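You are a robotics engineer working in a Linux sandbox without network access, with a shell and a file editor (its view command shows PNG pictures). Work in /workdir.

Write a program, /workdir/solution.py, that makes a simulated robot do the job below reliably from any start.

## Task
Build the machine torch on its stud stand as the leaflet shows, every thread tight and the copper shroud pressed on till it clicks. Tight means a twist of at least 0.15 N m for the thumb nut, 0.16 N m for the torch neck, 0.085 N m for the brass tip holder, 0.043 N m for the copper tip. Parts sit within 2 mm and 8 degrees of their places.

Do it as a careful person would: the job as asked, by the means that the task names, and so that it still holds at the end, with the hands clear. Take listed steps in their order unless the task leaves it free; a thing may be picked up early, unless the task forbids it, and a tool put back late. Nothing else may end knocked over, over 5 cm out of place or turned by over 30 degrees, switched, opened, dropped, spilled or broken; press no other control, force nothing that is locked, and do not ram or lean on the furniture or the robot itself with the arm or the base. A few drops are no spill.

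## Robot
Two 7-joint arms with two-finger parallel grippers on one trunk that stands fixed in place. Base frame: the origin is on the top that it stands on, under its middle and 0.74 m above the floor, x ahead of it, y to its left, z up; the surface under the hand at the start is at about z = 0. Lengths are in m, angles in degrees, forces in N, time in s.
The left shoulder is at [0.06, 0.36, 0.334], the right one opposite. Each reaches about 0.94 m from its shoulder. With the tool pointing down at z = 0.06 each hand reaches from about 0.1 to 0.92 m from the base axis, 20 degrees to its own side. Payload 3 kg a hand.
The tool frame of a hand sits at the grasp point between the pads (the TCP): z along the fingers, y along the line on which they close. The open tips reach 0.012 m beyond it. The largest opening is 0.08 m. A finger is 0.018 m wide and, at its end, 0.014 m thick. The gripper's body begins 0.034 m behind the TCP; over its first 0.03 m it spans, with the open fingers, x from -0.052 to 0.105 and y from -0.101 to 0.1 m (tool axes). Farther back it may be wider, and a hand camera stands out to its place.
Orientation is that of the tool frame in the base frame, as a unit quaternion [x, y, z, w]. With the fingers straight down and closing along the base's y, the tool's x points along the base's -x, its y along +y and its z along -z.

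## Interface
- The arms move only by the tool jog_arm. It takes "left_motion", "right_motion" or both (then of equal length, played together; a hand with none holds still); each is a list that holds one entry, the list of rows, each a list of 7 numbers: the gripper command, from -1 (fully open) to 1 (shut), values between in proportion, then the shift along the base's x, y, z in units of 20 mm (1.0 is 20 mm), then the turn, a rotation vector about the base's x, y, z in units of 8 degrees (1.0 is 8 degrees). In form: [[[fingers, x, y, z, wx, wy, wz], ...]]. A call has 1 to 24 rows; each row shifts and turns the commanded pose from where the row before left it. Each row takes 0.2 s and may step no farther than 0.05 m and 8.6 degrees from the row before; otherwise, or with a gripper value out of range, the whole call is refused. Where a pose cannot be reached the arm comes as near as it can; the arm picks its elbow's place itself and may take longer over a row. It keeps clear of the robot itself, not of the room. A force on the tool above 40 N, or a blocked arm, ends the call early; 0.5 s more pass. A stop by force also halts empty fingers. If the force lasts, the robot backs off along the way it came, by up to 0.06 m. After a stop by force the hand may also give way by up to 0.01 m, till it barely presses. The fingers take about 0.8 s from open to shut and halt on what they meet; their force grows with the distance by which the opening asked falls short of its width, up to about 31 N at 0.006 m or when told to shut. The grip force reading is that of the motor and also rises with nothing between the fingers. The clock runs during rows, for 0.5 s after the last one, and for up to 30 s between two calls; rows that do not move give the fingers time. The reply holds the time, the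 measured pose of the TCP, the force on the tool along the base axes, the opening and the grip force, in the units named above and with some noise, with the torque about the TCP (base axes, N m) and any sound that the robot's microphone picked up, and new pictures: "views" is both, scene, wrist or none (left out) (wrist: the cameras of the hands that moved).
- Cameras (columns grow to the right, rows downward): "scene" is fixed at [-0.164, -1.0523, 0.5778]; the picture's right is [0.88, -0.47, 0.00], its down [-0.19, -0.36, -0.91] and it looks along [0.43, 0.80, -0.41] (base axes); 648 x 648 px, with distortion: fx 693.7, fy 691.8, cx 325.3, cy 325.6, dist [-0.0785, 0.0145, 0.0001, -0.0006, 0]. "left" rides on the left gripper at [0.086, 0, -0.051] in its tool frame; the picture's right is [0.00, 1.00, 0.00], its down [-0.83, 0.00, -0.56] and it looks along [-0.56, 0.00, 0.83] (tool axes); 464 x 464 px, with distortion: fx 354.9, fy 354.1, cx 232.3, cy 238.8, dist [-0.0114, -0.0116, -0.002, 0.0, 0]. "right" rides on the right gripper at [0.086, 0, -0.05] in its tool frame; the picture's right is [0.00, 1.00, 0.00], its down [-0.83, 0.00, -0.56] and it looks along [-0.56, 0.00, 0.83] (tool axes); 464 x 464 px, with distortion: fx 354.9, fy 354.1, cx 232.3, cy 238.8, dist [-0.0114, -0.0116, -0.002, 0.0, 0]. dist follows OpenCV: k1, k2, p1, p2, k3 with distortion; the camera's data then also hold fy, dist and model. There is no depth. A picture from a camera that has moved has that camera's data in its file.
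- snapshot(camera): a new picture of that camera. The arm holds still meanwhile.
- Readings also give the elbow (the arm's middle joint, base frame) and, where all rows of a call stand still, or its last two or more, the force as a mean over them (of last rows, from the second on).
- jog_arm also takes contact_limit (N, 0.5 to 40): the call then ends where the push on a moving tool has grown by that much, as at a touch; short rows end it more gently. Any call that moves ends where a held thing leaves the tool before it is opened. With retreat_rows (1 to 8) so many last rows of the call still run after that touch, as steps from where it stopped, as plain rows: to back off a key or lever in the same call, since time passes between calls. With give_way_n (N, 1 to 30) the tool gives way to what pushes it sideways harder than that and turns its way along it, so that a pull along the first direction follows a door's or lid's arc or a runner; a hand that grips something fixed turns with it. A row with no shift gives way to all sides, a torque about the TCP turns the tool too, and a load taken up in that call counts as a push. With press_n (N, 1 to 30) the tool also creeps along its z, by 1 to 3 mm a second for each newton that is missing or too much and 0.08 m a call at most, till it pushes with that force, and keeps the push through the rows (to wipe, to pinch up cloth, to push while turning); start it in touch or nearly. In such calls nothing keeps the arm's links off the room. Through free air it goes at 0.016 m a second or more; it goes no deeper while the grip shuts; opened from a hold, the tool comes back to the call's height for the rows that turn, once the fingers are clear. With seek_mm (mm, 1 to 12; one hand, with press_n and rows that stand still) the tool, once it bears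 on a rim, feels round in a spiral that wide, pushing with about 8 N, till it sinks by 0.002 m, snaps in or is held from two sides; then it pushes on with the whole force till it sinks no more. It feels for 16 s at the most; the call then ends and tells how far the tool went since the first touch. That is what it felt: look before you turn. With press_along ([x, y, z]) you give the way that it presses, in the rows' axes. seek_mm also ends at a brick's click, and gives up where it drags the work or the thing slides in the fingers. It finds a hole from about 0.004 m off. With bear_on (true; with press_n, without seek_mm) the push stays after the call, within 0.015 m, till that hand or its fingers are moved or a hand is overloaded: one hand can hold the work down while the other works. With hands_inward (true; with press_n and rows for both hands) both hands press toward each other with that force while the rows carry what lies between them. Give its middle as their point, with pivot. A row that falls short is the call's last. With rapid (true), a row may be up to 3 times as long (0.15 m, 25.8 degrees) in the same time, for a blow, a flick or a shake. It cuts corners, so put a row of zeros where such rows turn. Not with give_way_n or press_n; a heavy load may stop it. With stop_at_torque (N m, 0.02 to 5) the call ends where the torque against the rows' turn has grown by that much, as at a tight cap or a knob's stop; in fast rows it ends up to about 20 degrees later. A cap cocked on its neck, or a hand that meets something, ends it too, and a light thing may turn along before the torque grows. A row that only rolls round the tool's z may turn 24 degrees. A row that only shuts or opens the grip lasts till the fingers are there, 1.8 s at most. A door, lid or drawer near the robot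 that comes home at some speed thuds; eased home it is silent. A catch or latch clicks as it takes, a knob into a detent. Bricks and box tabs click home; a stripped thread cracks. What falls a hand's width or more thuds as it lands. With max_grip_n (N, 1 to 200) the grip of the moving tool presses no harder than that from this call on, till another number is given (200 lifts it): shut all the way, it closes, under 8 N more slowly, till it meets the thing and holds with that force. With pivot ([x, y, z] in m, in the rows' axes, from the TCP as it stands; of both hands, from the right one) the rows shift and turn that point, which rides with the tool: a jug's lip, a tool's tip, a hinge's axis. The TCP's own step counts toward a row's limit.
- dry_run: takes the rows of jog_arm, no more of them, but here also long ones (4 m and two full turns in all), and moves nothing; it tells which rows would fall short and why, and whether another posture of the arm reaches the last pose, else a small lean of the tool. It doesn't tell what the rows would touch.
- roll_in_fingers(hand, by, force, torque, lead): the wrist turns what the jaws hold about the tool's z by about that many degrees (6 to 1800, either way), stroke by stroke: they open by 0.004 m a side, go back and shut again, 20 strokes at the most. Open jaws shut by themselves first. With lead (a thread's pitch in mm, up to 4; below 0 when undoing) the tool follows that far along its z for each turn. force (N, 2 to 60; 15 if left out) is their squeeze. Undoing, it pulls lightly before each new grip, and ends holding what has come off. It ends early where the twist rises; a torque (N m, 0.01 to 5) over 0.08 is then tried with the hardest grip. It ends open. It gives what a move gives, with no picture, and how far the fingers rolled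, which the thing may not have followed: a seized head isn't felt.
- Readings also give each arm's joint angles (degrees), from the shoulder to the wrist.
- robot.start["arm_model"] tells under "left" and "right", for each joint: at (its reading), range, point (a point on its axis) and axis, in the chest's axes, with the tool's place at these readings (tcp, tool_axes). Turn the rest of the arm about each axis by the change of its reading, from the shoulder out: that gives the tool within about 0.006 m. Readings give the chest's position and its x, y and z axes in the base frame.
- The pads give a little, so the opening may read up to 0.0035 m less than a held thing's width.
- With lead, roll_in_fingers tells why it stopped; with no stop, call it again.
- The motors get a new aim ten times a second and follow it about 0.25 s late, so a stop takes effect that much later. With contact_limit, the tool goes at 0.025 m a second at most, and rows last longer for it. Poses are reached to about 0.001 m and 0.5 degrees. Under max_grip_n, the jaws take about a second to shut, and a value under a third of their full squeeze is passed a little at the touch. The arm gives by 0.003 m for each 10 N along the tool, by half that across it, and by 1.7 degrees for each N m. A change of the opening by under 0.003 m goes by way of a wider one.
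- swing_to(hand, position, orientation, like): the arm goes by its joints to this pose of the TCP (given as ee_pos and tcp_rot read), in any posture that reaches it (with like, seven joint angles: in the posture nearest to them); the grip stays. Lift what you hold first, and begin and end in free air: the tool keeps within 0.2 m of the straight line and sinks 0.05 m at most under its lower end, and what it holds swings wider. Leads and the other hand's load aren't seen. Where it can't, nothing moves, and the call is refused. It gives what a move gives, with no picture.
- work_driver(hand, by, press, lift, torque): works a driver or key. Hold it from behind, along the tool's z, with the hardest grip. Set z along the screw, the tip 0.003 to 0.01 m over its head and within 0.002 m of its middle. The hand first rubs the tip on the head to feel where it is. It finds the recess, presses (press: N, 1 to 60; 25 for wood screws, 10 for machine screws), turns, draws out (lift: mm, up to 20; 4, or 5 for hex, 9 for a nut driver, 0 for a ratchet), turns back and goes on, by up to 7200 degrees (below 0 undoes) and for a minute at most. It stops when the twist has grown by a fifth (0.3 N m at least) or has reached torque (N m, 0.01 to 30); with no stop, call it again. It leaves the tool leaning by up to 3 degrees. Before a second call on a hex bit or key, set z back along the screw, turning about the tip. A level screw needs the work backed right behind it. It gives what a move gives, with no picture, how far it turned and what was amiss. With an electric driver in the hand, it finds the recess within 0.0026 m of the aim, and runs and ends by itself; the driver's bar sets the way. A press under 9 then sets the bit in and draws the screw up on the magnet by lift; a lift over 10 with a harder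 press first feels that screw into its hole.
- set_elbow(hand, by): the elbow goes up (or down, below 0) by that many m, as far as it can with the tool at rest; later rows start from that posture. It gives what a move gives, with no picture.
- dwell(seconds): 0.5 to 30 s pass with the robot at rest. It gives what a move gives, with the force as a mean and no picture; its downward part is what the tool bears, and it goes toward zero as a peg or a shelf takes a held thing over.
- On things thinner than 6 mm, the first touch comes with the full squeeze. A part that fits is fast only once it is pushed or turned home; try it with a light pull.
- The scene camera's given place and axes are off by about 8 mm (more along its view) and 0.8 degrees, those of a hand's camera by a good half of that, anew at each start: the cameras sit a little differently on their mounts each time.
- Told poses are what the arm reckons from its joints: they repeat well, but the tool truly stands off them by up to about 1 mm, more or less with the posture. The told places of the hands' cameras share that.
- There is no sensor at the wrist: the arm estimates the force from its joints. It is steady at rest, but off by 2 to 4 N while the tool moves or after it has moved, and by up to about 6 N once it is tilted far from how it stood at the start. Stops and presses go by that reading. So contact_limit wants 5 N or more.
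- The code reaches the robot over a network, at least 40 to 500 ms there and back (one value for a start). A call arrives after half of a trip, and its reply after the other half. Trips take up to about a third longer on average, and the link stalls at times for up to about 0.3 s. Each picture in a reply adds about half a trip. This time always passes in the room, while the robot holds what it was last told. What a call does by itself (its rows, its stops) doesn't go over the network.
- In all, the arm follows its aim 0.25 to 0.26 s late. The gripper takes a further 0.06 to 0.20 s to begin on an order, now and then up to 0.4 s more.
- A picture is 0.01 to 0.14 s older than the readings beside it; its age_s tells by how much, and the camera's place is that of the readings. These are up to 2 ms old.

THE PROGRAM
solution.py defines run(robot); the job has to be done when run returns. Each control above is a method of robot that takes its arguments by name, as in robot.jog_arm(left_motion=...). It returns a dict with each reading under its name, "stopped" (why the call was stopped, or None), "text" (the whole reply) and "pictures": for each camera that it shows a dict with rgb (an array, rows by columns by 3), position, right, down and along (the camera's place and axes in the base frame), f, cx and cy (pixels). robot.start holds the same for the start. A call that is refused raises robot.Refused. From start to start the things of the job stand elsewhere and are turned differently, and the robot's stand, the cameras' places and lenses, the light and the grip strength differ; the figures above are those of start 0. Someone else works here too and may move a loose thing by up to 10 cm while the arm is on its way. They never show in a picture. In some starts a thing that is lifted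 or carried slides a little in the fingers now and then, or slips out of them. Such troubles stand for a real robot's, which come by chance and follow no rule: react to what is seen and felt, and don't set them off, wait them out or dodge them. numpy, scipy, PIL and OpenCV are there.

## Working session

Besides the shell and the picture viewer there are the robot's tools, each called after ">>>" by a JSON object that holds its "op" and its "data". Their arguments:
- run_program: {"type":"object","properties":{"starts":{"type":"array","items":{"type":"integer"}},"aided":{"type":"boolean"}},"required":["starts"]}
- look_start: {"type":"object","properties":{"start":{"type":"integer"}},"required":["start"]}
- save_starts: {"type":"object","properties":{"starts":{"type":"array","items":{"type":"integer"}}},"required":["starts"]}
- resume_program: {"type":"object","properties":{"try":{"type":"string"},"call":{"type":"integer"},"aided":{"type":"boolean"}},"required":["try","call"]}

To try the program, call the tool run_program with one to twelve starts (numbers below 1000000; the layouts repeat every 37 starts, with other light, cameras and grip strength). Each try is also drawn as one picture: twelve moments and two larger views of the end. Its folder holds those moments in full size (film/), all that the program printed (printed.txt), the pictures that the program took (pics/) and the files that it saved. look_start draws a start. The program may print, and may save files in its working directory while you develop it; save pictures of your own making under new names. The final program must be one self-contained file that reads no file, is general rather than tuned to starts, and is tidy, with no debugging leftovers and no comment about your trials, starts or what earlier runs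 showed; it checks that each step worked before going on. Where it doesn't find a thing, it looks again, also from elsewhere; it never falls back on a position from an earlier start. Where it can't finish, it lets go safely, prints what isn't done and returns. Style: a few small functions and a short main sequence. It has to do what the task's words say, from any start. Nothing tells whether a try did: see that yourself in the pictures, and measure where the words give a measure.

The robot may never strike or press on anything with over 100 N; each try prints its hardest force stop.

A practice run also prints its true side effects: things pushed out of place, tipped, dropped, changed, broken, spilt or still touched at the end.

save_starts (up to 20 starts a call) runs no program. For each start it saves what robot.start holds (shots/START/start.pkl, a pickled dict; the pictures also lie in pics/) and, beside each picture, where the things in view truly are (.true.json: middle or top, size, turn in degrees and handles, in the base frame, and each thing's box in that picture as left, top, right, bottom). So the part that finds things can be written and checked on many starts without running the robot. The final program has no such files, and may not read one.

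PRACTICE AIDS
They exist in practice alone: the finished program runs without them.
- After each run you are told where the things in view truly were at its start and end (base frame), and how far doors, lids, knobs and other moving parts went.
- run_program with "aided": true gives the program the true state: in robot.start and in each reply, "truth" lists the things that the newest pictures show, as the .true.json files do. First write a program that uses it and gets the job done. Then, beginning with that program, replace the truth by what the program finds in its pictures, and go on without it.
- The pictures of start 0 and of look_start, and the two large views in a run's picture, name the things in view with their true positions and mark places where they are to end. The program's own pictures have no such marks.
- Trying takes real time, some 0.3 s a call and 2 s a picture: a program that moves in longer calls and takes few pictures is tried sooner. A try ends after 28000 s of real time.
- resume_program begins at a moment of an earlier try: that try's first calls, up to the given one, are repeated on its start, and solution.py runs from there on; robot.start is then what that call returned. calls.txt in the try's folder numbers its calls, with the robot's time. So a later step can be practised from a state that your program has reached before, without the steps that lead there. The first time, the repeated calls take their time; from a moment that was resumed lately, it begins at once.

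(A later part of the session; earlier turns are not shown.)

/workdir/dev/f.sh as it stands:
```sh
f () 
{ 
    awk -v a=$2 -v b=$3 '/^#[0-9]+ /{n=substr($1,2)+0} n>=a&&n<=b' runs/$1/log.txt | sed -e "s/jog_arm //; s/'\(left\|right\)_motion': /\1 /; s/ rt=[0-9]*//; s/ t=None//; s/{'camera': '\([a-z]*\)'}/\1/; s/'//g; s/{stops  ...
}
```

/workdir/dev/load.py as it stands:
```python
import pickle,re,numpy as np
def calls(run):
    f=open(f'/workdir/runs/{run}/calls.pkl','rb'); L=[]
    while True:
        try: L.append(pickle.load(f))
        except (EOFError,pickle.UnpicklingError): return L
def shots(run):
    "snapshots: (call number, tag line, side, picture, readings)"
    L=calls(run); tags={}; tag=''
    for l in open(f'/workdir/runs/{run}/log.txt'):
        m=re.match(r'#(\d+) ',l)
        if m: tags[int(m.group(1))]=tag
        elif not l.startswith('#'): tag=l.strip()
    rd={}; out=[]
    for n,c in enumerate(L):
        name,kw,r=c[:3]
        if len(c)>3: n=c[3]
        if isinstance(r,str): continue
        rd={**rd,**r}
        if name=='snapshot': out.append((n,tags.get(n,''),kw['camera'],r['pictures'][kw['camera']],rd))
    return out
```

```bash
cd /workdir && cat src/e_eyes.py; cat dev/harness.py 2>/dev/null | head -90; ls dev
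```

```text
# ------------------------------------------------------------------ looking

CAMERA = frame([0.0861, 0, -0.0501], [-0.5626, 0, 0.8267], [0, 1, 0])   # in the tool frame


def sight(bearing, dip):
    return heading(bearing) * math.cos(math.radians(dip)) - UP * math.sin(math.radians(dip))


def viewpoint(target, bearing, dip, distance, roll=0):
    """The tool pose whose camera looks at the target along that bearing and dip."""
    along = sight(bearing, dip)
    return frame(target - distance * along, along, turn(along, roll) @ heading(bearing + 90)) @ inv(CAMERA)


def look(arm):
    """A picture of the arm's camera, with the robot's own parts masked."""
    view = View(arm.cell.call("snapshot", camera=arm.side)["pictures"][arm.side], arm)
    bodies = [each.body(each.q, each.gap, each.T) for each in arm.cell.arms]
    P = np.vstack([middles[0] for middles, _ in bodies] + [POST_BALLS[:, :3]])
    radii = np.concatenate([radii for _, radii in bodies] + [POST_BALLS[:, 3]])
    local = apply(inv(view.T), P)
    for i in np.argsort(-local[:, 2]):
        (x, y, depth), radius = local[i], radii[i]
        if depth > 1.3 * radius and max(abs(x), abs(y)) < 0.7 * depth + radius:
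            centre = view.project(P[i]).round().astype(int).tolist()
            cv2.circle(view.robot, centre, round((radius + MM) * view.focal[0] / depth), round(depth / MM), -1)
    return view


def marks(view):
    """Rays (camera frame) and descriptors of the marks of print in the view."""
    green = cv2.GaussianBlur(view.rgb[..., 1].astype(np.float32), (0, 0), 0.7)
    grey = np.clip(green * 150 / np.percentile(green, 90), 0, 255).astype(np.uint8)
    points, descriptors = cv2.SIFT_create(contrastThreshold=0.02, enable_precise_upscale=True).detectAndCompute(
        grey, (view.robot == 9999).astype(np.uint8))
    if len(points) < 2:
        return np.zeros((0, 3)), np.zeros((0, 128), np.float32)
    return view.rays([p.pt for p in points]), descriptors


def shared_marks(a, b):
    """Rays of the marks on one plane that both views show."""
    pairs = [(m[0].queryIdx, m[0].trainIdx) for m in cv2.BFMatcher().knnMatch(a[1], b[1], k=2)
             if len(m) == 2 and m[0].distance < 0.75 * m[1].distance]
    if len(pairs) < 20:
        return np.zeros((2, 0, 3))
    rays = np.array([a[0][[i for i, _ in pairs]], b[0][[j for _, j in pairs]]])
    good = cv2.findHomography(rays[0, :, :2].copy(), rays[1, :, :2].copy(), cv2.RANSAC, 1 / 355)[1][:, 0] > 0
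    return rays[:, good & (good.sum() >= 18)]


def solve_print(views, matches, arms):
    """Corrects the cameras' mounts so that the print lies on one plane in all views. Gives its points and normal."""
    def on_plane(x):
        mounts = {arm: nudged(np.eye(4), x[6 * k:6 * k + 6]) for k, arm in enumerate(arms)}
        cameras = [view.told @ mounts[view.arm] for view in views]
        points, errors = [], [x[:12] / np.tile(np.repeat([0.01, 0.02], 3), 2)]
        for i, j, (a, b) in matches:
            rays, eye = a @ cameras[i][:3, :3].T, cameras[i][:3, 3]
            points.append(eye + rays * ((1 - eye @ x[12:]) / (rays @ x[12:]))[:, None])
            seen = apply(inv(cameras[j]), points[-1])
            errors.append(355 * (seen[:, :2] / seen[:, 2:] - b[:, :2]).ravel() * min(1, 6 / math.sqrt(len(a))))
        return np.concatenate(errors), np.vstack(points), mounts

    x = least_squares(lambda x: on_plane(x)[0], np.r_[np.zeros(12), 1.9, 0, -1], loss="soft_l1", x_scale="jac").x
    _, points, mounts = on_plane(x)
    for arm in arms:
        arm.mount = mounts[arm]
    for view in views:
        view.T = view.told @ view.arm.mount
    return points, unit(x[12:])


def read_leaflet(cell):
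    """Both cameras look at the leaflet from all round: that tells how they sit on the hands, and where it stands."""
    views, found, matches = [], [], []
    target = np.array([0.58, 0.0, 0.12])
    for arm in cell.arms:
        arm.other.make_room(target)
        outward = np.sign(arm.foot[1])
        for bearing, dip, distance, roll, aside in ((0, 40, 0.42, 0, 0), (-25, 40, 0.40, 70, 0), (10, 45, 0.27, 0, 0.08),
                                                    (-35, 45, 0.30, -70, -0.08), (0, 50, 0.26, 90, -0.08),
                                                    (20, 40, 0.38, -90, 0.05), (-10, 62, 0.3, 180, 0)):
            goals = [viewpoint(target + [0, aside * outward, 0], bearing * outward, dip + more, distance + back, roll * outward)
                     for more in (0, 10, 20) for back in (0, 0.05, 0.1)]
            if arm.go_to_any(goals, np.arange(9) / 2) is None:
                continue
            views.append(look(arm))
            found.append(marks(views[-1]))
            matches += [(len(found) - 1, j, shared_marks(found[-1], found[j])) for j in range(len(found) - 1)]
            matches = [match for match in matches if match[2].size]
            if len(views) <= 3 and matches:
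                rays = matches[-1][2][0] @ views[matches[-1][0]].T[:3, :3].T
                eye = views[matches[-1][0]].eye
                target[1] = np.median(eye[1] + rays[:, 1] * (target[0] - eye[0]) / rays[:, 0])
    if any(sum(views[i].arm is arm for i, _, _ in matches) < 4 for arm in cell.arms):
        raise Failed("the leaflet is not in sight")
    points, normal = solve_print(views, matches, cell.arms)
    across = unit(np.cross(UP, normal))
    middle = np.median(points, axis=0)
    middle += across * (np.percentile(points @ across, [0.5, 99.5]).mean() - middle @ across)
    slope = np.cross(normal, across)
    return Thing("leaflet", frame(middle + slope * (0.13 - middle[2]) / slope[2], normal, slope))


def table_colour(views):
    """The commonest colour in the views."""
    rgb = np.concatenate([view.rgb[:340:4, ::4].reshape(-1, 3) for view in views]) + 1.0
    colour = np.median(rgb, axis=0)
    for tolerance in (0.3, 0.15, 0.1, 0.07):
        off = np.log(rgb / colour)
        colour = np.median(rgb[(np.ptp(off, axis=1) < tolerance) & (np.abs(off[:, 1]) < 0.4)], axis=0)
    return colour


def look_at(arm, target, bearing, dip, distance):
    """A view of the target from about that side, as a list; empty if the arm finds no place for it."""
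    options = grid(np.array([0, -25, 25]), np.array([0, -12, 12]), np.array([0, 0.04]), np.arange(0, 360, 45))
    goals = [viewpoint(target, bearing + b, dip + d, distance + back, roll) for b, d, back, roll in options]
    return [] if arm.go_to_any(goals, np.abs(options) @ [0.04, 0.08, 20, 0]) is None else [look(arm)]


def survey(cell, offset=0.0):
    """Pictures of the whole table top, in two rows."""
    stops = [(0.39, y, 0) for y in (0.08, 0.24, 0.4, 0.56)] + [(0.22, y, 180) for y in (0.64, 0.48, 0.32, 0.16, 0)]
    views = []
    for arm in sorted(cell.arms, key=lambda arm: -arm.q[0]):
        arm.other.make_room(arm.foot * 0.2 + 0.3 * X)
        own = [view for x, y, bearing in stops
               for view in look_at(arm, np.array([x, y * np.sign(arm.foot[1]) + offset, 0.01]), bearing, 66, 0.29)]
        arm.white = table_colour(own) if arm.white is None else arm.white
        views += own
    return views


def look_across(arm):
    """A view with the hand rolled to one side, as a list; empty if there is no room for that."""
    q, aim = arm.q, arm.aim
    for degrees in (80, -80, 45, -45):
        aside = q + degrees * np.eye(7)[6]
        if arm.chain.slack(aside) > 4 and arm.margin(aside)[0] > -0.014 and arm.leg_is_clear(q, aside) and arm.travel(aside):
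            view = look(arm)
            arm.travel(q)
            arm.slide(aim)
            return [view]
    return []


def views_round(cell, point, distance, count=2, others=()):
    """Pictures of the point from different sides, taken by the arm that is best placed for it."""
    options = grid(np.arange(0, 360, 30), np.array([54, 66, 78]), np.array([0, 0.04, 0.12]), np.array([0, 180]))
    goals = np.array([viewpoint(point, bearing, dip, distance + back, roll) for bearing, dip, back, roll in options])
    probes = point + 0.01 * np.vstack([np.eye(3), -np.eye(3)[:2]])
    costs = options @ [0, 0.04, 25, 0.005] + [6 * hidden(probes, (goal @ CAMERA)[:3, 3], others).mean() for goal in goals]
    views, free = [], np.ones(len(options), bool)
    for arm in sorted(cell.arms, key=lambda arm: arm.unease(point)):
        arm.other.make_room(point)
        while len(views) < count and (k := arm.go_to_any(goals[free], costs[free])) is not None:
            views.append(look(arm))
            free &= np.abs((options[:, 0] - options[free][k, 0] + 180) % 360 - 180) > 75
        if len(views) == count:
            break
    return views


def refresh(cell, views, target=None):
    """Brings what is known of the loose parts up to date with the views."""
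    for thing in sorted(cell.loose, key=lambda thing: thing is not target):
        others = cell.around(thing)
        middles = [thing.T @ pose(thing.shape.middle)]
        if thing is target:
            middles += list(climb(thing.kind, thing.middle, [(view, view.unexplained(others)) for view in views], others))
        elif sum(view.outline(thing, others)[-1] > 0.6 for view in views) < 2:
            continue
        seen = settle_on(thing.kind, middles, views, others)
        if thing is target and seen.score < 0.45:
            rivals = candidates(thing.kind, views, [other for other in cell.things if other is not thing], 3)
            rivals = [rival for rival in rivals if np.linalg.norm(rival.middle - thing.middle) < 0.04 + thing.shape.size]
            seen = max([seen] + rivals, key=lambda option: option.score)
        if thing is target:
            seen = right_way_round(seen, views, others)
        note('   refresh', thing.kind, thing is target, round(seen.score, 2), (seen.middle * 1000).round(1), ((seen.middle - thing.middle) * 1000).round(1), round(angle(seen.axis, UP)), off_truth(cell, seen))
        if seen.score > (LIKELY if thing is target else FAINT):
            thing.T, thing.score = seen.T, seen.score
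        else:
            cell.things.remove(thing)
            cell.mistaken.append(thing)
            cell.last_seen = thing.middle * [1, 1, 0]
    take_stock(views, cell.things, cell.mistaken)


def inspect(cell, thing):
    """Measures a loose part from close by."""
    views = views_round(cell, thing.middle, 0.145 + thing.shape.size, 2, cell.around(thing))
    if len(views) < 2:
        raise Mishap(f"no hand gets a view of the {thing.kind}")
    refresh(cell, views, thing)
    if thing not in cell.things:
        raise Mishap(f"the {thing.kind} is not where it was")

# ---- development harness
import pickle as _pk, time as _tm, os as _os, sys as _sys, traceback as _tb
np.set_printoptions(precision=4,suppress=True,linewidth=220)
class Logged:
    def __init__(s,robot,n=0):
        s._r=robot; s.Refused=robot.Refused; s.start=robot.start; s.n=n; s.t0=_tm.time(); s.f=open('calls.pkl','wb'); s.txt=open('log.txt','w',buffering=1)
        _pk.dump(('start',{},dict(robot.start),n),s.f); globals()['note']=s.note
    def note(s,*a): print(*a,file=s.txt)
    def __getattr__(s,name):
        fn=getattr(s._r,name)
        def call(**kw):
            short={k:(f'{len(v[0])}x{np.round(v[0][0],3).tolist()}' if k.endswith('motion') else np.round(v,3).tolist() if isinstance(v,(list,float)) else v) for k,v in kw.items() if k!='orientation'}
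            if name=='swing_to': short=kw['hand']+str(np.round(kw['like']).astype(int).tolist())
            try: r=fn(**kw)
            except s.Refused as e:
                s.note(f'#- {name} {short} REFUSED {e}'); raise
            s.n+=1
            _pk.dump((name,kw,dict(r),s.n),s.f); s.f.flush()
            h=kw.get('hand') or ('left' if 'left_motion' in kw else 'right' if 'right_motion' in kw else None)
            o=''
            if h and name!='dry_run' or name=='dwell':
                for h in ([h] if h else ['left','right']):
                    o+=f" p={r.get(h+'_ee_pos')} F={r.get(h+'_wrist_force')} M={r.get(h+'_moment')} g={r.get(h+'_finger_gap')} {r.get(h+'_grasp_force')}N"
            extra={k:v for k,v in r.items() if k not in('text','pictures','truth','time_s','stopped','arm_model','taken') and not k.startswith(('left_','right_','chest','left joints','right joints','stopped in'))}
            more=[l for l in r['text'].split('\n') if l.strip() and not l.startswith(('time_s','left_','right_','chest','stopped in','left joints','right joints')) and l.split(':')[0] not in extra] if name!='snapshot' else ''
            s.note(f"#{s.n} t={r.get('time_s')} rt={_tm.time()-s.t0:.0f} {name} {short}{o} {('STOP '+str(r['stopped']).split('; the commanded')[0].replace('the force on the tool changed by as much as was asked','TOUCH').replace('stopped in row ','')) if r['stopped'] else ''} {extra or ''} {more or ''}")
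            return r
        return call
import copyreg as _cr
class _P(_pk.Pickler):
    def persistent_id(s,o):
        if isinstance(o,Logged): return 'robot'
        if isinstance(o,type) and globals().get(o.__name__) is o and o.__module__==Cell.__module__: return o.__name__
    def reducer_override(s,o):
        if not isinstance(o,(type,Logged)) and globals().get(type(o).__name__) is type(o) and type(o).__module__==Cell.__module__: return (_cr._reconstructor,(type(o),object,None),o.__dict__)
        return NotImplemented
def checkpoint(cell,name,**extra):
    with open(f'state_{cell.robot.n}.pkl','wb') as f: _P(f).dump((cell,extra))
    cell.robot.note('CHECKPOINT',name,cell.robot.n)
def restore(robot,run,n):
    class U(_pk.Unpickler):
        def persistent_load(s,k): return robot if k=='robot' else globals()[k]
    return U(open(f'/workdir/runs/{run}/state_{n}.pkl','rb')).load()
def note(*a): pass
def off_truth(cell,thing):
    T=[t for t in cell.readings.get('truth',[]) if t['name']==thing.kind]
    if not T: return ''
    t=min(T,key=lambda t:np.linalg.norm(np.array(t['centre'])-thing.middle)); d=(thing.middle-t['centre'])*1000
    return f"<{d[0]:.0f} {d[1]:.0f} {d[2]:.0f} t{angle(thing.axis,UP):.0f}/{t['tilt']}>"
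at.py
cmp.py
cols.py
cons.py
cover.py
crops.py
data.py
dbg.py
dbg2.py
dims.py
dims2.py
e1.py
e2.py
e3.py
e4.py
e5.py
e6.py
e7.py
e8.py
e9.py
ed.py
f.sh
fake.py
fk.sh
harness.py
inhand.py
lg.sh
lib0.py
load.py
lowrate.py
main.py
mont.py
nutc.py
nutf.py
nutset.py
nuttest.py
nuttest2.py
off.py
parts.py
refus.py
replay.py
sh.py
tf.sh
tfind.py
tm.py
truth.py
viz.py
why.py
x.py
```

```bash
cd /workdir && grep -a -B7 "MISHAP the left hand is held up" runs/031_start115/log.txt | cut -c1-330 | sed -e "s/jog_arm //; s/ rt=[0-9]*//" | head -64
```

```text
#397 t=None snapshot {'camera': 'left'}   
   home_in 0.37 0.38 [-0.3  0.8  0.5] [ 0.   0.  -0.6] <1 1 -0 t90/90>
#398 t=726.6 {'left_motion': '2x[0.5, 0.108, -0.136, -1.095, 0.0, 0.0, -0.034]'} p=[0.2449, -0.0284, 0.0441] F=[0.5, -0.7, -1.4] M=[-0.07, -0.12, 0.1] g=0.0201 0.1N   
#399 t=None snapshot {'camera': 'left'}   
   home_in 0.39 0.41 [-0.5  0.8  0.5] [ 0.   0.  -0.1] <1 1 -0 t90/90>
#400 t=729.0 {'left_motion': '1x[0.5, 0.086, -0.127, -0.886, 0.0, 0.0, 0.061]', 'contact_limit': 10} p=[0.2472, -0.0308, 0.0263] F=[-1.6, 0.3, 1.2] M=[0.07, -0.19, 0.17] g=0.0201 0.0N   
#401 t=730.2 {'left_motion': '1x[0.5, 0.062, -0.084, -0.591, 0.0, 0.0, -0.0]', 'contact_limit': 8} p=[0.2472, -0.0309, 0.0259] F=[-1.2, 1.1, 1.8] M=[-0.25, -0.12, 0.14] g=0.0201 0.0N STOP 1 (left hand): TOUCH  
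MISHAP the left hand is held up
--
#459 t=None snapshot {'camera': 'left'}   
   home_in 0.39 0.45 [ 0.1 -0.1 -0. ] [-0.1 -0.1  1. ] <1 1 -1 t87/90>
#460 t=821.6 {'left_motion': '2x[0.5, -0.056, -0.101, -1.12, -0.006, -0.008, 0.066]'} p=[0.2508, -0.0289, 0.0448] F=[-0.4, 0.2, -0.1] M=[-0.14, -0.25, 0.22] g=0.0201 0.1N   
#461 t=None snapshot {'camera': 'left'}   
   home_in 0.42 0.54 [ 0.1 -0.2 -0.6] [-0.2 -0.2  0.8] <1 1 -1 t87/90>
#462 t=824.2 {'left_motion': '1x[0.5, -0.044, -0.087, -0.92, -0.013, -0.007, -0.026]', 'contact_limit': 10} p=[0.2504, -0.0309, 0.0272] F=[-0.1, -1.0, 0.8] M=[0.13, -0.22, 0.24] g=0.0201 0.1N STOP 1 (left hand): TOUCH  
#463 t=825.5 {'left_motion': '1x[0.5, -0.03, -0.062, -0.648, -0.013, -0.007, -0.026]', 'contact_limit': 8} p=[0.2504, -0.0307, 0.0271] F=[0.0, 0.6, 1.3] M=[-0.12, -0.13, 0.17] g=0.0201 0.1N STOP 1 (left hand): TOUCH  
MISHAP the left hand is held up
--
#529 t=None snapshot {'camera': 'left'}   
   home_in 0.35 0.32 [0.4 1.1 0.9] [ 0.   0.  -0.1] <1 2 0 t90/90>
#530 t=946.7 {'left_motion': '2x[0.5, 0.125, -0.131, -1.086, 0.0, 0.0, -0.006]'} p=[0.2457, -0.0272, 0.045] F=[0.5, 0.9, 2.0] M=[-0.15, 0.0, 0.19] g=0.0201 0.0N   
#531 t=None snapshot {'camera': 'left'}   
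   home_in 0.42 0.57 [0.4 0.9 0.6] [0.  0.  0.3] <1 1 -0 t90/90>
#532 t=949.0 {'left_motion': '1x[0.5, 0.092, -0.134, -0.9, 0.0, 0.0, 0.052]', 'contact_limit': 10} p=[0.2476, -0.0301, 0.0262] F=[-0.6, 0.4, 0.5] M=[-0.13, -0.12, 0.12] g=0.0201 0.1N   
#533 t=950.3 {'left_motion': '1x[0.5, 0.062, -0.084, -0.591, -0.0, -0.0, -0.0]', 'contact_limit': 8} p=[0.2477, -0.0302, 0.0257] F=[-0.2, -0.5, 1.1] M=[0.0, -0.11, 0.15] g=0.0201 0.1N STOP 1 (left hand): TOUCH  
MISHAP the left hand is held up
--
#548 t=None snapshot {'camera': 'left'}   
   home_in 0.38 0.45 [0.3 0.4 0.5] [ 0.8  0.6 -1.1] <1 1 -1 t85/90>
#549 t=983.2 {'left_motion': '2x[0.5, 0.15, -0.052, -1.105, 0.049, 0.037, -0.068]'} p=[0.2451, -0.0319, 0.0446] F=[-0.2, -0.2, 0.2] M=[-0.01, -0.12, 0.02] g=0.0201 0.2N   
#550 t=None snapshot {'camera': 'left'}   
   home_in 0.4 0.47 [0.4 0.4 0.2] [ 1.2  0.9 -2.4] <1 1 -1 t85/90>
#551 t=985.6 {'left_motion': '1x[0.5, 0.102, -0.04, -0.909, 0.049, 0.035, -0.164]', 'contact_limit': 10} p=[0.2471, -0.0322, 0.0263] F=[-0.8, -1.3, -1.8] M=[0.16, -0.26, 0.14] g=0.0201 0.0N   
#552 t=987.0 {'left_motion': '1x[0.5, 0.062, -0.016, -0.597, 0.0, 0.0, 0.0]', 'contact_limit': 8} p=[0.2471, -0.0323, 0.0238] F=[-0.7, -0.2, 1.0] M=[-0.05, -0.13, 0.05] g=0.0201 0.0N STOP 1 (left hand): TOUCH  
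MISHAP the left hand is held up
--
#566 t=None snapshot {'camera': 'left'}   
   home_in 0.48 0.54 [-0.  -0.4 -0.1] [0.4 0.3 0.9] <1 1 -1 t93/90>
#567 t=1016.6 {'left_motion': '2x[0.5, 0.164, 0.006, -1.116, 0.022, 0.021, 0.059]'} p=[0.2432, -0.0336, 0.0453] F=[1.5, -0.3, 0.3] M=[0.12, 0.05, 0.23] g=0.0201 0.0N   
#568 t=None snapshot {'camera': 'left'}   
   home_in 0.49 0.58 [ 0.2 -0.3 -0.4] [0.4 0.3 0.3] <1 1 -1 t93/90>
#569 t=1018.9 {'left_motion': '1x[0.5, 0.125, 0.027, -0.909, 0.009, 0.001, -0.083]', 'contact_limit': 10} p=[0.2458, -0.0326, 0.0276] F=[0.3, -0.7, 1.3] M=[0.0, -0.1, 0.09] g=0.0201 0.0N   
#570 t=1020.3 {'left_motion': '1x[0.5, 0.08, 0.017, -0.594, 0.0, -0.0, -0.0]', 'contact_limit': 8} p=[0.2462, -0.033, 0.0224] F=[-0.5, -0.6, 1.7] M=[-0.02, -0.18, 0.11] g=0.0199 0.0N STOP 1 (left hand): TOUCH  
MISHAP the left hand is held up
--
#584 t=None snapshot {'camera': 'left'}   
   home_in 0.4 0.34 [ 0.1 -0.1 -0.3] [-0.  -0.   0.3] <1 1 -1 t90/90>
#585 t=1048.6 {'left_motion': '2x[0.5, -0.007, -0.248, -1.105, -0.0, -0.0, 0.018]'} p=[0.2512, -0.0265, 0.0462] F=[-0.7, 0.4, -1.2] M=[-0.22, -0.12, 0.29] g=0.0197 0.1N   
#586 t=None snapshot {'camera': 'left'}   
   home_in 0.39 0.4 [ 0.2 -0.1 -0.3] [-0.  -0.   0.5] <1 1 -1 t90/90>
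#587 t=1051.0 {'left_motion': '1x[0.5, -0.005, -0.197, -0.877, -0.0, -0.0, 0.033]', 'contact_limit': 10} p=[0.2518, -0.03, 0.0292] F=[0.7, 1.3, 0.2] M=[-0.27, 0.04, 0.22] g=0.0197 0.0N   
#588 t=1052.2 {'left_motion': '1x[0.5, -0.004, -0.132, -0.585, 0.0, -0.0, -0.0]', 'contact_limit': 8} p=[0.2516, -0.0301, 0.0292] F=[1.2, -0.2, 0.2] M=[-0.03, 0.07, 0.3] g=0.0199 0.4N STOP 1 (left hand): TOUCH  
MISHAP the left hand is held up
```

```bash
cd /workdir && grep -av "^#" runs/031_start119/log.txt | cut -c1-170 | awk '/CHECKPOINT mount thumb nut/{p=1} /CHECKPOINT mount torch neck/{p=0} p' | head -100
```

```text
CHECKPOINT mount thumb nut cpu=130 501
   ends [np.float64(1.71), np.float64(0.85)]
   refresh thumb nut True 0.61 [ 379.1 -230.6   18.6] [-0.2 -0.2 -0.7] 0 <-1 -1 -1 t0/0>
   refresh copper shroud False 0.62 [ 426.4 -227.9   40.3] [ 0.1 -0.1 -0.8] 0 <-1 -1 -1 t0/0>
   refresh thumb nut False 0.09 [ 424.1 -159.2    9.5] [-0.2 -0.7  1.2] 90 <2 -4 -1 t90/90>
PICK thumb nut right 2.3 0.0 [ 0.   0.  14.8] 0
   home_in 0.66 0.5 [ 0.1  0.2 -0.1] [0.  0.  0.1] <-1 -0 -2 t0/0>
   home_in 0.54 0.42 [ 0.1 -0.1  0.1] [-0.   0.   0.1] <-1 -1 -1 t0/0>
   check_grip 0.43 0.4 [-0.   0.4  0. ] [ 0.   0.3 -0. ] 0.6  <-0 -0 -1 t0/0>
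   ends [np.float64(0.59), np.float64(0.37)]
PUT thumb nut right [ 45. -10.   0. 169.   0.  20. -75.]
   check_grip 0.55 0.53 [ 0.  -0.2  0.1] [-0.  -0.2  0.1] -1.3  <-0 -1 -1 t0/0>
   as seen 2 0.57 [ 0.5 -0.5 -0. ] [0.   0.   0.14]
   check_grip 0.44 0.42 [-0.   0.2 -0.2] [-0.   0.1 -0.3] -0.9  <-1 -1 -1 t0/0>
   as seen 3 0.59 [ 0.4 -0.9  0.1] [0.   0.   0.17]
   lower -0.4 of 10.4 [-0.7  0.6]
   as seen 1 0.61 [ 0.4 -1.  -0.3] [ 0.   -0.    0.24]
   in place 0.7 [-0.3 -0.   7.2] 0.1 <0 -2 0 t0/0>
   home_in 0.69 0.65 [-0.5  0.6  0.7] [-0.  -0.  -0.1] <-0 -1 1 t0/0>
   home_in 0.66 0.64 [-0.4  0.4  0.3] [-0.   0.  -0.1] <-0 -1 0 t0/0>
   come_down [ 78.  23. -13. 129.  10.  29.  73.] height 6.99
   stroke height 7.02 0.31 [ 76.  23. -11. 129.   9.  29.  74.] <-0 -1 0 t0/0>
   stroke height 6.59 0.27 [ 78.  23. -12. 129.  10.  29.  73.] <-0 -1 1 t0/0>
   stroke height 6.2 0.29 [ 76.  23. -10. 129.   8.  28.  74.] <-0 -1 2 t0/0>
   stroke height 5.91 0.24 [ 72.  23.  -6. 129.   5.  28.  76.] <-0 -1 1 t0/0>
   stroke height 6.78 0.14 [ 72.  22.  -7. 129.   5.  29.  77.] <-0 -1 3 t0/0>
   stroke height 6.34 0.13 [ 69.  23.  -4. 129.   3.  28.  78.] <-0 -1 4 t0/0>
MISHAP the thumb nut has come off its thread
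   as seen 2 0.72 [ 0.9 -1.3  0.7] [-0.    0.    0.22]
   in place 0.64 [-0.8  0.9  2.2] 0.4 <-0 -1 0 t0/0>
   home_in 0.69 0.68 [-0.2  0.3 -3.2] [-0. -0. -0.] <-0 -1 1 t0/0>
   home_in 0.56 0.3 [-0.2  0.3 -3.2] [-0.  -0.   0.1] <-0 -1 1 t0/0>
   come_down [ 77.  23. -12. 129.  10.  29.  73.] height 3.62
   stroke height 3.43 0.33 [ 76.  23. -10. 129.   9.  28.  75.] <-0 -1 1 t0/0>
   stroke height 2.76 0.28 [ 78.  23. -12. 129.  10.  28.  73.] <-0 -1 1 t0/0>
   stroke height 2.28 0.28 [ 76.  23. -11. 129.   9.  28.  74.] <-0 -1 2 t0/0>
   stroke height 1.94 0.25 [ 76.  23. -11. 129.   9.  28.  74.] <-0 -1 1 t0/0>
   stroke height 1.8 0.33 [ 76.  23. -11. 129.   9.  28.  74.] <-0 -1 1 t0/0>
   stroke height 1.76 0.25 [ 76.  24. -10. 129.   9.  28.  75.] <-0 -1 1 t0/0>
   twist stopped in row 3 (left hand): the torque grew by the amount asked; the commanded pose is now the measured one [-0.03, -0.02, 0.03]
CHECKPOINT mount thumb nut cpu=145 660
   refresh copper shroud False 0.78 [ 426.3 -228.    40.5] [-0.  -0.2  0.3] 0 <-1 -1 -0 t0/0>
   refresh copper tip False 0.72 [ 241.9 -150.9   14.2] [-0.5  0.4 -0. ] 0 <-0 0 -1 t0/0>
   ends [np.float64(0.98), np.float64(0.72)]
   refresh thumb nut True 0.34 [ 421.6 -155.6   10.3] [-0.6 -0.2 -0.2] 90 <-0 -1 -1 t90/90>
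   refresh copper shroud False 0.76 [ 425.9 -228.1   40.3] [-0.4 -0.1 -0.2] 0 <-1 -1 -1 t0/0>
PICK thumb nut right 4.5 90.0 [4.  0.  8.8] 0
   home_in 0.37 0.4 [ 0.3  0.3 -0.3] [-0.  -0.  -0.2] <-0 -0 -1 t90/90>
   home_in 0.39 0.43 [0.2 0.3 0. ] [-0.  -0.  -0.2] <-0 -0 -1 t90/90>
   check_grip 0.53 0.56 [-0.   0.1  0.1] [-0.   0.1  0.1] -0.6  <0 -1 -1 t90/90>
   ends [np.float64(0.67), np.float64(0.34)]
PUT thumb nut right [ 80.  46.   2. 104. -43. 114. -18.]
   check_grip 0.62 0.62 [-0.2  0.3  0.4] [-0.2  0.3  0.4] -0.5  <-0 -1 -1 t0/0>
   as seen 2 0.6 [ 0.8 -1.3 -0.1] [0.   0.   0.21]
   check_grip 0.48 0.5 [1.1 0.  0. ] [0.9 0.1 0.1] -0.2  <-0 -1 0 t0/0>
   as seen 3 0.61 [ 0.7 -1.3 -0.1] [-0.   -0.    0.26]
   lower -0.0 of 10.4 [-0.7  0.8]
   as seen 1 0.57 [ 0.3 -0.7  0.4] [0.   0.   0.38]
   in place 0.41 [ 0.1 -0.4  5.5] 3.1 <0 -2 -1 t3/0>
   home_in 0.65 0.72 [-0.4  0.6  0.3] [ 0.   0.  -0.2] <0 -1 0 t0/0>
   home_in 0.65 0.67 [-0.4  0.6  0. ] [ 0.  -0.  -0.2] <0 -1 -0 t0/0>
   come_down [ 45.  13.  13. 146.  -7.  22.  80.] height 6.48
   stroke height 6.02 0.45 [ 48.  13.  11. 146.  -6.  21.  80.] <0 -1 -1 t0/0>
   stroke height 5.68 0.42 [ 48.  13.  11. 146.  -7.  21.  80.] <0 -1 0 t0/0>
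   stroke height 5.67 0.29 [ 49.  13.  10. 146.  -6.  21.  80.] <0 -1 1 t0/0>
   stroke height 5.3 0.27 [ 49.  13.  10. 146.  -7.  21.  80.] <0 -1 1 t0/0>
   stroke height 4.78 0.26 [ 48.  14.  11. 145.  -6.  22.  79.] <0 -1 1 t0/0>
   stroke height 4.32 0.2 [ 48.  13.  10. 146.  -7.  21.  79.] <0 -1 2 t0/0>
   stroke height 3.82 0.19 [ 48.  13.  11. 146.  -6.  21.  80.] <0 -1 1 t0/0>
   stroke height 4.71 0.14 [ 48.  13.  11. 146.  -6.  21.  79.] <0 -1 3 t0/0>
MISHAP the thumb nut has come off its thread
   as seen 2 0.57 [ 0.7 -0.5  0.9] [0.   0.   0.15]
   in place 0.62 [-0.5 -0.1  1. ] 0.6 <0 -1 0 t1/0>
   home_in 0.62 0.7 [-0.1  0.  -1.7] [-0.  -0.  -0.1] <-0 -1 1 t0/0>
   home_in 0.53 0.31 [-0.1 -0.  -1.6] [-0. -0.  0.] <-0 -1 1 t0/0>
   come_down [ 44.  14.  14. 146. -10.  21.  82.] height 2.18
   stroke height 1.77 0.3 [ 46.  14.  12. 146.  -8.  21.  80.] <-0 -1 0 t0/0>
   stroke height 1.69 0.26 [ 47.  14.  12. 146.  -7.  21.  80.] <-0 -1 1 t0/0>
   stroke height 1.45 0.37 [ 48.  14.  11. 146.  -7.  21.  80.] <-0 -1 1 t0/0>
   twist stopped in row 5 (left hand): the torque grew by the amount asked; the commanded pose is now the measured one [-0.09, 0.1, -0.03]
```

```bash
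cd /workdir && cat dev/sh.py; . dev/f.sh; f 031_start115 385 403 260; f 031_start115 589 612 260; grep -a "^PICK die\|^ASIDE" runs/031_start115/log.txt
```

```text
import sys; sys.path.insert(0,'/workdir/dev')
from load import *
import cv2
run=sys.argv[1]; S=shots(run); want=[int(a) for a in sys.argv[2].split(',')] if len(sys.argv)>2 and sys.argv[2]!='all' else [s[0] for s in S]
z=float(sys.argv[3]) if len(sys.argv)>3 else 1; cols=int(sys.argv[4]) if len(sys.argv)>4 else 3
T=[]
for n,tag,side,p,rd in S:
    if n in want:
        im=(255*(p['rgb'][:,:,::-1]/255.)**0.7).astype('uint8')
        if p['down'][2]>0: im=im[::-1,::-1]
        im=cv2.resize(im,(int(464*z),)*2,interpolation=cv2.INTER_AREA if z<1 else cv2.INTER_CUBIC); cv2.putText(im,f'{n} {side}',(3,14),0,0.5,(0,255,255),1); T.append(im)
cols=min(cols,len(T))
while len(T)%cols: T.append(T[0]*0)
cv2.imwrite('/tmp/a.png',np.vstack([np.hstack(T[i:i+cols]) for i in range(0,len(T),cols)]))
#385 t=703.1 swing_to left[64, 10, 0, 152, 5, 17, -61] p=[0.2484, -0.0228, 0.0863] F=[-0.8, -0.2, 0.4] M=[-0.1, -0.23, 0.12] g=0.0201 0.1N   
#386 snapshot left   
#387 t=707.4 swing_to left[64, 11, 0, 149, 3, 21, -148] p=[0.2503, -0.0298, 0.0857] F=[-0.1, 0.6, 1.6] M=[-0.1, -0.19, 0.17] g=0.0201 0.0N   
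#388 snapshot left   
   refresh die spring True 0.48 [245.  -27.7   5.4] [-0.4 -0.3  0.3] 90 <1 0 -1 t90/90>
   refresh neck plate False 0.43 [163.1 -73.4  18.7] [0.1 0.3 0.3] 0 <1 1 -0 t0/0>
PICK die spring left 10.5 -100.0 [-8.9  0.  18.8] 10
#389 t=710.2 {left 1x[0.5, 0.0, 0.0, 0.0, 0.0, 0.0, 0.0]} p=[0.2502, -0.0298, 0.0857] F=[0.4, 0.3, 1.8] M=[-0.1, -0.08, 0.22] g=0.0201 0.2N   
#390 t=713.2 swing_to left[71, 11, -6, 153, 1, 12, -68] p=[0.2468, -0.026, 0.0847] F=[-0.1, 0.0, 1.5] M=[-0.05, -0.06, 0.14] g=0.0201 0.0N   
#391 t=716.0 swing_to left[79, 10, -13, 157, 0, 3, 12] p=[0.2415, -0.0226, 0.0883] F=[1.7, -1.0, -0.2] M=[0.02, 0.08, 0.08] g=0.0201 0.1N   
#392 t=717.1 {left 1x[0.5, -0.0, -0.0, 0.0, 0.0, -0.0, 0.0]} p=[0.2415, -0.0226, 0.0883] F=[1.4, -0.5, 0.0] M=[0.0, 0.07, 0.05] g=0.0201 0.1N   
#393 t=720.1 swing_to left[79, 10, -13, 157, 3, 4, 90] p=[0.2412, -0.0232, 0.088] F=[-1.2, -1.6, 0.4] M=[0.17, -0.12, 0.15] g=0.0201 0.1N   
#394 snapshot left   
#395 t=723.6 swing_to left[79, 10, -13, 157, 3, 4, 10] p=[0.2415, -0.0232, 0.0886] F=[1.0, 0.6, 0.5] M=[-0.17, 0.11, 0.01] g=0.0201 0.0N   
#396 t=724.6 {left 1x[0.5, -0.001, 0.021, -0.006, 0.012, -0.025, 0.019]} p=[0.2415, -0.0231, 0.0885] F=[1.4, 0.4, 0.5] M=[-0.16, 0.05, -0.04] g=0.0201 0.1N   
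#397 snapshot left   
   home_in 0.37 0.38 [-0.3  0.8  0.5] [ 0.   0.  -0.6] <1 1 -0 t90/90>
#398 t=726.6 {left 2x[0.5, 0.108, -0.136, -1.095, 0.0, 0.0, -0.034]} p=[0.2449, -0.0284, 0.0441] F=[0.5, -0.7, -1.4] M=[-0.07, -0.12, 0.1] g=0.0201 0.1N   
#399 snapshot left   
   home_in 0.39 0.41 [-0.5  0.8  0.5] [ 0.   0.  -0.1] <1 1 -0 t90/90>
#400 t=729.0 {left 1x[0.5, 0.086, -0.127, -0.886, 0.0, 0.0, 0.061], contact_limit: 10} p=[0.2472, -0.0308, 0.0263] F=[-1.6, 0.3, 1.2] M=[0.07, -0.19, 0.17] g=0.0201 0.0N   
#401 t=730.2 {left 1x[0.5, 0.062, -0.084, -0.591, 0.0, 0.0, -0.0], contact_limit: 8} p=[0.2472, -0.0309, 0.0259] F=[-1.2, 1.1, 1.8] M=[-0.25, -0.12, 0.14] g=0.0201 0.0N STOP 1 (left hand): TOUCH  
MISHAP the left hand is held up
#402 t=731.5 {left 1x[0.348, 0.0, 0.0, 0.0, 0.0, 0.0, 0.0]} p=[0.2472, -0.0309, 0.026] F=[-1.4, 1.9, 1.8] M=[-0.29, -0.15, 0.13] g=0.026 0.1N   
#403 t=732.9 {left 3x[0.348, -0.103, 0.14, 0.985, 0.0, 0.0, -0.0]} p=[0.2405, -0.0222, 0.0844] F=[0.2, 0.8, -1.0] M=[-0.1, -0.09, 0.13] g=0.026 0.1N   
#589 t=1053.5 {left 1x[0.353, 0.0, 0.0, 0.0, 0.0, 0.0, 0.0]} p=[0.2513, -0.0303, 0.0295] F=[-0.3, -0.5, 0.9] M=[-0.13, -0.11, 0.25] g=0.0257 0.0N   
#590 t=1055.0 {left 3x[0.353, 0.007, 0.22, 0.976, -0.0, -0.0, -0.0]} p=[0.2519, -0.0168, 0.0879] F=[1.6, -0.8, -0.7] M=[0.03, -0.05, 0.1] g=0.0258 0.1N   
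#591 t=1058.0 swing_to left[51, 10, 12, 153, -8, 16, 11] p=[0.2419, -0.0221, 0.0855] F=[1.2, -0.2, 0.0] M=[-0.18, -0.02, 0.22] g=0.0258 0.0N   
#592 snapshot left   
#593 t=1062.0 swing_to left[67, 11, -2, 150, -4, 19, 99] p=[0.2403, -0.0292, 0.0855] F=[0.3, 0.5, -0.7] M=[-0.1, -0.19, 0.26] g=0.0258 0.1N   
#594 snapshot left   
   refresh die spring True 0.38 [244.8 -26.7   5.5] [0.1 0.1 0.7] 90 <1 1 -0 t90/90>
PICK die spring right 16.4 -100.0 [-8.9  0.  21.8] 10
#595 t=1066.3 swing_to left[63, -7, -3, 156, -4, 32, 94] p=[0.2602, 0.0156, 0.1656] F=[0.6, -0.4, 0.0] M=[-0.08, -0.03, 0.17] g=0.0258 0.0N   
#596 t=1068.5 swing_to left[25, -2, -2, 144, -3, 38, 95] p=[0.484, 0.1802, 0.1908] F=[-2.4, 0.2, 2.4] M=[-0.02, -0.51, 0.06] g=0.0258 0.0N   
#597 t=1071.3 swing_to left[-13, 4, -1, 132, -1, 44, 97] p=[0.5638, 0.4814, 0.2157] F=[-0.5, -0.7, 0.6] M=[-0.02, -0.04, 0.15] g=0.0258 0.0N   
#598 t=1074.1 swing_to left[-50, 10, 0, 120, 0, 50, 99] p=[0.4282, 0.7965, 0.2402] F=[-2.4, 1.5, -0.9] M=[-0.06, -0.37, 0.18] g=0.0258 0.2N   
#599 t=1075.1 {right 1x[0.5, 0.0, 0.0, 0.0, 0.0, 0.0, 0.0]} p=[0.428, -0.7974, 0.2403] F=[0.4, 1.1, -0.6] M=[-0.05, 0.31, 0.0] g=0.0201 0.1N   
#600 t=1076.6 swing_to right[-47, 7, -4, 118, 1, 55, -94] p=[0.428, -0.7975, 0.2804] F=[0.6, 0.0, -2.8] M=[-0.21, 0.28, -0.02] g=0.0201 0.2N   
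#601 t=1078.9 swing_to right[-30, -1, 33, 135, -27, 47, -148] p=[0.5662, -0.3712, 0.2406] F=[0.5, 0.9, -0.5] M=[-0.2, 0.19, -0.13] g=0.0201 0.1N   
#602 t=1081.3 swing_to right[-14, -8, 70, 152, -55, 38, -201] p=[0.349, -0.0493, 0.1708] F=[1.0, 0.7, -2.2] M=[-0.11, -0.01, -0.11] g=0.0201 0.1N   
#603 t=1083.2 swing_to right[-14, 22, 70, 152, -55, 38, -201] p=[0.243, -0.0239, 0.0889] F=[1.0, 0.0, -1.4] M=[0.09, 0.27, -0.11] g=0.0201 0.0N   
#604 t=1084.2 {right 1x[0.5, -0.0, -0.0, 0.0, 0.0, 0.0, 0.0]} p=[0.2431, -0.024, 0.0888] F=[0.6, 0.3, -1.6] M=[0.08, 0.24, -0.09] g=0.0201 0.0N   
#605 t=1087.2 swing_to right[-14, 22, 71, 152, -55, 38, -121] p=[0.243, -0.0239, 0.0889] F=[-0.2, 1.4, -1.8] M=[-0.14, 0.07, -0.02] g=0.0201 0.0N   
#606 snapshot right   
#607 t=1090.7 swing_to right[-14, 22, 71, 152, -55, 38, -201] p=[0.2433, -0.0238, 0.0888] F=[-0.3, 0.8, -1.4] M=[-0.06, 0.19, -0.1] g=0.0201 0.1N   
#608 t=1091.7 {right 1x[0.5, -0.032, -0.009, -0.038, 0.019, -0.007, -0.014]} p=[0.2433, -0.0238, 0.0888] F=[-0.4, 0.7, -1.4] M=[-0.06, 0.17, -0.08] g=0.0201 0.0N   
#609 snapshot right   
   home_in 0.35 0.35 [-0.9 -0.5 -0.4] [-0.  -0.   0.4] <-0 1 -1 t90/90>
#610 t=1093.7 {right 2x[0.5, 0.094, -0.17, -1.117, -0.0, -0.0, 0.022]} p=[0.2464, -0.0305, 0.0436] F=[0.4, 1.7, -0.5] M=[-0.18, 0.25, -0.04] g=0.0201 0.0N   
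#611 snapshot right   
   home_in 0.42 0.52 [-0.8 -0.5 -0.3] [0.  0.  0.6] <-0 1 -1 t90/90>
#612 t=1095.9 {right 1x[0.5, 0.094, -0.124, -0.884, 0.0, 0.0, 0.025], contact_limit: 10} p=[0.2489, -0.0334, 0.0257] F=[0.2, 1.9, 0.4] M=[-0.34, 0.33, -0.09] g=0.0201 0.1N   
ASIDE thumb nut [ 0.184 -0.346  0.006]
ASIDE thumb nut [ 0.184 -0.346  0.007]
PICK die spring left 1.5 0.0 [ 0.   0.  26.5] 1
PICK die spring left 10.5 -100.0 [-8.9  0.  18.8] 10
PICK die spring left 3.0 0.0 [ 0.   0.  26.5] 2
PICK die spring left 10.2 -90.0 [-9.   0.  19.5] 6
PICK die spring right 5.7 0.0 [ 5.   0.  26.5] 1
PICK die spring left 11.3 -100.0 [-8.9  0.  18.8] 10
PICK die spring left 12.2 -90.0 [-9.   0.  19.5] 7
ASIDE die spring [ 0.245 -0.027  0.005]
PICK die spring left 4.1 90.0 [10.   0.   5.5] 8
ASIDE die spring [ 0.245 -0.027  0.005]
PICK die spring left 5.3 80.0 [11.9  0.   3.2] 13
PICK die spring right 16.4 -100.0 [-8.9  0.  21.8] 10
```

```bash
cd /workdir && grep -av "^#" runs/031_start112/log.txt | grep -av "home_in\|as seen\|refresh.*False\|stroke h" | cut -c1-170 | awk '/CHECKPOINT mount insulating/{p=1} NR>20&&!p' | head -90; echo ....; grep -av "^#" runs/031_start112/log.txt | grep -av "as seen\|refresh.*False\|stroke h" | cut -c1-170 | awk '/CHECKPOINT mount copper tip/{p=1} /CHECKPOINT mount copper shroud/{p=0} p' | head -50
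```

```text
  THING copper tip 0.45 [ 367.7 -131.8    4.5] 90 <3 1 -0 t90/90>
  THING gas diffuser 0.38 [ 119.5 -102.9   10. ] 90 <0 1 -0 t90/90>
ASIDE die spring [0.178 0.385 0.011]
   refresh die spring True 0.54 [178.  385.2  12.2] [0.1 0.1 1.2] 1 <0 0 0 t1/0>
ASIDE die spring [0.178 0.385 0.012]
   refresh torch neck True 0.59 [335.  -38.   43.2] [1.1 0.6 1.6] 0 <1 1 0 t0/0>
PICK torch neck right 3.8 20.0 [ 1.4  0.  70.2] 20
   check_grip 0.6 0.62 [-0.6  0.1  0.9] [-1.   0.1  1.1] -0.1  <2 -0 0 t0/0>
RAKE die spring right [47. 60. 35. 69. 12. 66. 96.] [12. 33.  0.] 25 42
   check_grip 0.64 0.69 [-1.3  0.4  1.3] [-1.8  0.4  1.8] 0.2  <2 0 -1 t25/25>
   check_grip 0.62 0.7 [-1.2 -0.6  1.9] [-1.5 -0.6  2. ] -0.4  <1 -1 -1 t25/24>
   refresh die spring True 0.4 [181.  418.1   9.8] [-7.3  4.8 -2.5] 69 <0 0 4 t69/90>
ASIDE die spring [0.181 0.418 0.01 ]
   refresh torch neck True 0.59 [438.9  80.3  40.8] [-1.  -0.  -1.3] 0 <1 1 -2 t0/0>
PICK torch neck left 3.8 30.0 [ 2.   0.  70.9] 30
   check_grip 0.79 0.78 [ 0.8  0.8 -1.3] [ 1.   0.8 -1.4] -0.1  <1 1 -1 t0/0>
MISHAP the torch neck slipped out of the fingers
ASIDE die spring [0.181 0.418 0.01 ]
   refresh die spring True 0.47 [210.2 395.4   6. ] [ 29.1 -22.7  -3.7] 90 <0 -1 0 t90/90>
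ASIDE die spring [0.21  0.395 0.006]
MISHAP the hands have no room for the die spring
ASIDE die spring [0.181 0.418 0.006]
   refresh die spring True 0.41 [180.5 417.3   5.4] [-0.3 -0.4 -0.8] 90 <-1 -1 -1 t90/90>
ASIDE die spring [0.18  0.417 0.005]
   refresh torch neck True 0.56 [245.4 410.7  26.7] [0.4 0.3 0. ] 90 <0 -0 1 t90/92>
PICK torch neck right 14.7 110.0 [ 7.8  0.  36.1] 21
   check_grip 0.55 0.76 [-0.9 -0.1  1. ] [-1.5 -0.1  0.7] -2.2  <1 -0 1 t90/91>
HANDOVER [ 14.  24.  -3. 148.  96. 100.  20.] [ 10.  -3.  34. 134.  36.  46. -76.] -10.0 [-0.7  0.  70.3]
   check_grip 0.64 0.67 [-1.5  0.4  3.7] [-1.5  0.4  3.2] -1.4  <0 1 0 t16/16>
   check_grip 0.78 0.78 [ 0.2  0.4 -0.6] [ 0.4  0.4 -0.8] -0.3  <1 1 -1 t16/16>
RAKE die spring left [ -17.  -10.   -1.  166.    1.   67. -200.] [ 7. 85.  0.] 35 44
   check_grip 0.73 0.73 [ 0.8 -0.3 -0.7] [ 1.1 -0.3 -0.9] -0.3  <0 -1 -2 t35/35>
   check_grip 0.74 0.76 [ 0.6  0.2 -1.7] [ 0.8  0.2 -1.8] -0.0  <-0 -1 -1 t35/35>
   refresh die spring True 0.36 [196.1 493.2  11.1] [ 8.3 -4.   5.3] 60 <0 0 5 t60/90>
PICK die spring left 5.0 160.0 [1.4 0.  3.7] 40
   check_grip 0.43 0.51 [ 0.1 -0.4  0.7] [ 0.6 -0.3  2.3] -3.9  <1 -0 4 t120/89>
....
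CHECKPOINT mount copper tip cpu=246 1375
   refresh copper tip True 0.44 [ 366.3 -132.2    2.4] [-0.4 -1.4 -3.5] 90 <1 1 -3 t90/90>
ASIDE copper tip [ 0.366 -0.132  0.002]
RAKE shove copper tip left [29. 80.  0.] [ 0.94 -0.34  0.  ]
   refresh copper tip True 0.44 [393.9 -58.3   2.6] [ 0.2 -1.4  0.2] 90 <1 1 -2 t90/90>
ASIDE copper tip [ 0.394 -0.058  0.003]
PICK copper tip left 3.4 100.0 [11.9  0.  18. ] 10
   home_in 0.57 0.58 [-0.2 -0.  -0. ] [ 0.1  0.2 -0.5] <1 1 -2 t90/90>
   home_in 0.55 0.51 [-0.2 -0.1 -0.1] [ 0.   0.  -0.2] <1 1 -2 t90/90>
   check_grip 0.68 0.73 [-0.   0.3 -0.5] [ 0.1  0.3 -0.5] 0.9  <0 0 -2 t90/90>
   refresh copper tip True 0.51 [412.4 -60.2   2.7] [-0.   0.   0.1] 90 <0 1 -2 t90/90>
ASIDE copper tip [ 0.412 -0.06   0.003]
PICK copper tip left 1.7 -90.0 [-10.    0.   14.7] 0
   home_in 0.58 0.58 [ 0.1  0.  -0.4] [ 0.  -0.  -0.2] <1 1 -3 t90/90>
   home_in 0.47 0.32 [ 0.3 -0.1 -0.3] [ 0.  -0.   0.1] <1 1 -3 t90/90>
   check_grip 0.68 0.7 [-0.  -0.5 -0.8] [-0.1 -0.5 -0.7] -0.3  <2 -0 -2 t90/90>
   refresh copper tip True 0.59 [411.6 -59.8   2.9] [-0.3  0.2  0.1] 90 <1 0 -2 t90/90>
ASIDE copper tip [ 0.412 -0.06   0.003]
PICK copper tip left 1.8 -90.0 [-10.    0.   14.7] 0
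   home_in 0.57 0.62 [ 0.  -0.2 -0.6] [ 0. -0.  0.] <1 0 -3 t90/90>
   home_in 0.53 0.4 [ 0.1 -0.2 -0.4] [0.  0.  0.2] <1 0 -3 t90/90>
   check_grip 0.64 0.51 [-0.  -0.5 -1.5] [ 0.6 -0.6 -0.3] 8.2  <1 0 -1 t90/90>
   refresh copper tip True 0.6 [412.1 -59.2   3. ] [ 0.2  0.6 -0.8] 90 <1 1 -2 t90/90>
ASIDE copper tip [ 0.412 -0.059  0.003]
PICK copper tip left 1.7 -90.0 [-10.    0.   14.7] 0
   home_in 0.57 0.54 [-0.1 -0.3 -0.6] [ 0.  -0.  -0.4] <1 1 -3 t90/90>
   home_in 0.54 0.47 [-0.1 -0.1 -0.1] [ 0.   0.  -0.3] <1 1 -2 t90/90>
   check_grip 0.58 0.22 [-0.  -1.1 -1.1] [ 0.4 -0.1 -2.5] 6.2  <1 1 -1 t90/90>
   refresh copper tip True 0.63 [412.2 -60.7   2.7] [ 0.3 -0.3 -0.5] 90 <1 0 -2 t90/90>
ASIDE copper tip [ 0.412 -0.061  0.003]
PICK copper tip left 1.8 -90.0 [-10.    0.   14.7] 0
   home_in 0.58 0.63 [-0.1  0.4  0.2] [ 0.  -0.  -0.3] <1 1 -2 t90/90>
   home_in 0.6 0.62 [-0.   0.4  0.3] [ 0.   0.  -0.3] <1 1 -2 t90/90>
   check_grip 0.68 0.68 [-0.  -0.4 -0.9] [-0.  -0.4 -0.8] -0.0  <0 0 -1 t90/90>
MISHAP the copper tip is shut in
   refresh copper tip True 0.61 [412.1 -60.2   2.9] [ 0.   0.2 -0.4] 90 <1 1 -2 t90/90>
ASIDE copper tip [ 0.412 -0.06   0.003]
PICK copper tip left 3.0 -90.0 [-10.    0.   14.7] 0
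   home_in 0.58 0.61 [ 0.   0.  -0.4] [ 0.  -0.  -0.1] <1 1 -3 t90/90>
   home_in 0.55 0.58 [ 0.1  0.1 -0.1] [0.  0.  0.1] <1 1 -2 t90/90>
   check_grip 0.66 0.68 [-0.  -0.  -0.8] [-0.  -0.  -0.7] -0.3  <1 1 -1 t90/90>
   refresh copper tip True 0.49 [427.9 -49.8   2.8] [ 0.2 -2.2  0.3] 90 <1 0 -2 t90/90>
ASIDE copper tip [ 0.428 -0.05   0.003]
PICK copper tip left 3.3 -90.0 [-10.    0.   17.7] 0
   home_in 0.55 0.56 [-0.   0.2 -0.1] [-0.  -0.6  0.4] <1 0 -2 t90/90>
   home_in 0.56 0.59 [ 0.   0.1 -0. ] [-0.   0.2  0.3] <1 0 -2 t90/90>
   check_grip 0.71 0.72 [-0.  -0.4 -0.9] [-0.  -0.4 -0.8] -0.2  <1 -0 -1 t90/90>
   refresh copper tip True 0.55 [439.5 -43.5   2.9] [-0.4  0.9  0. ] 90 <1 1 -2 t90/90>
ASIDE copper tip [ 0.44  -0.043  0.003]
PICK copper tip left 3.0 -90.0 [-10.    0.   14.7] 0
```

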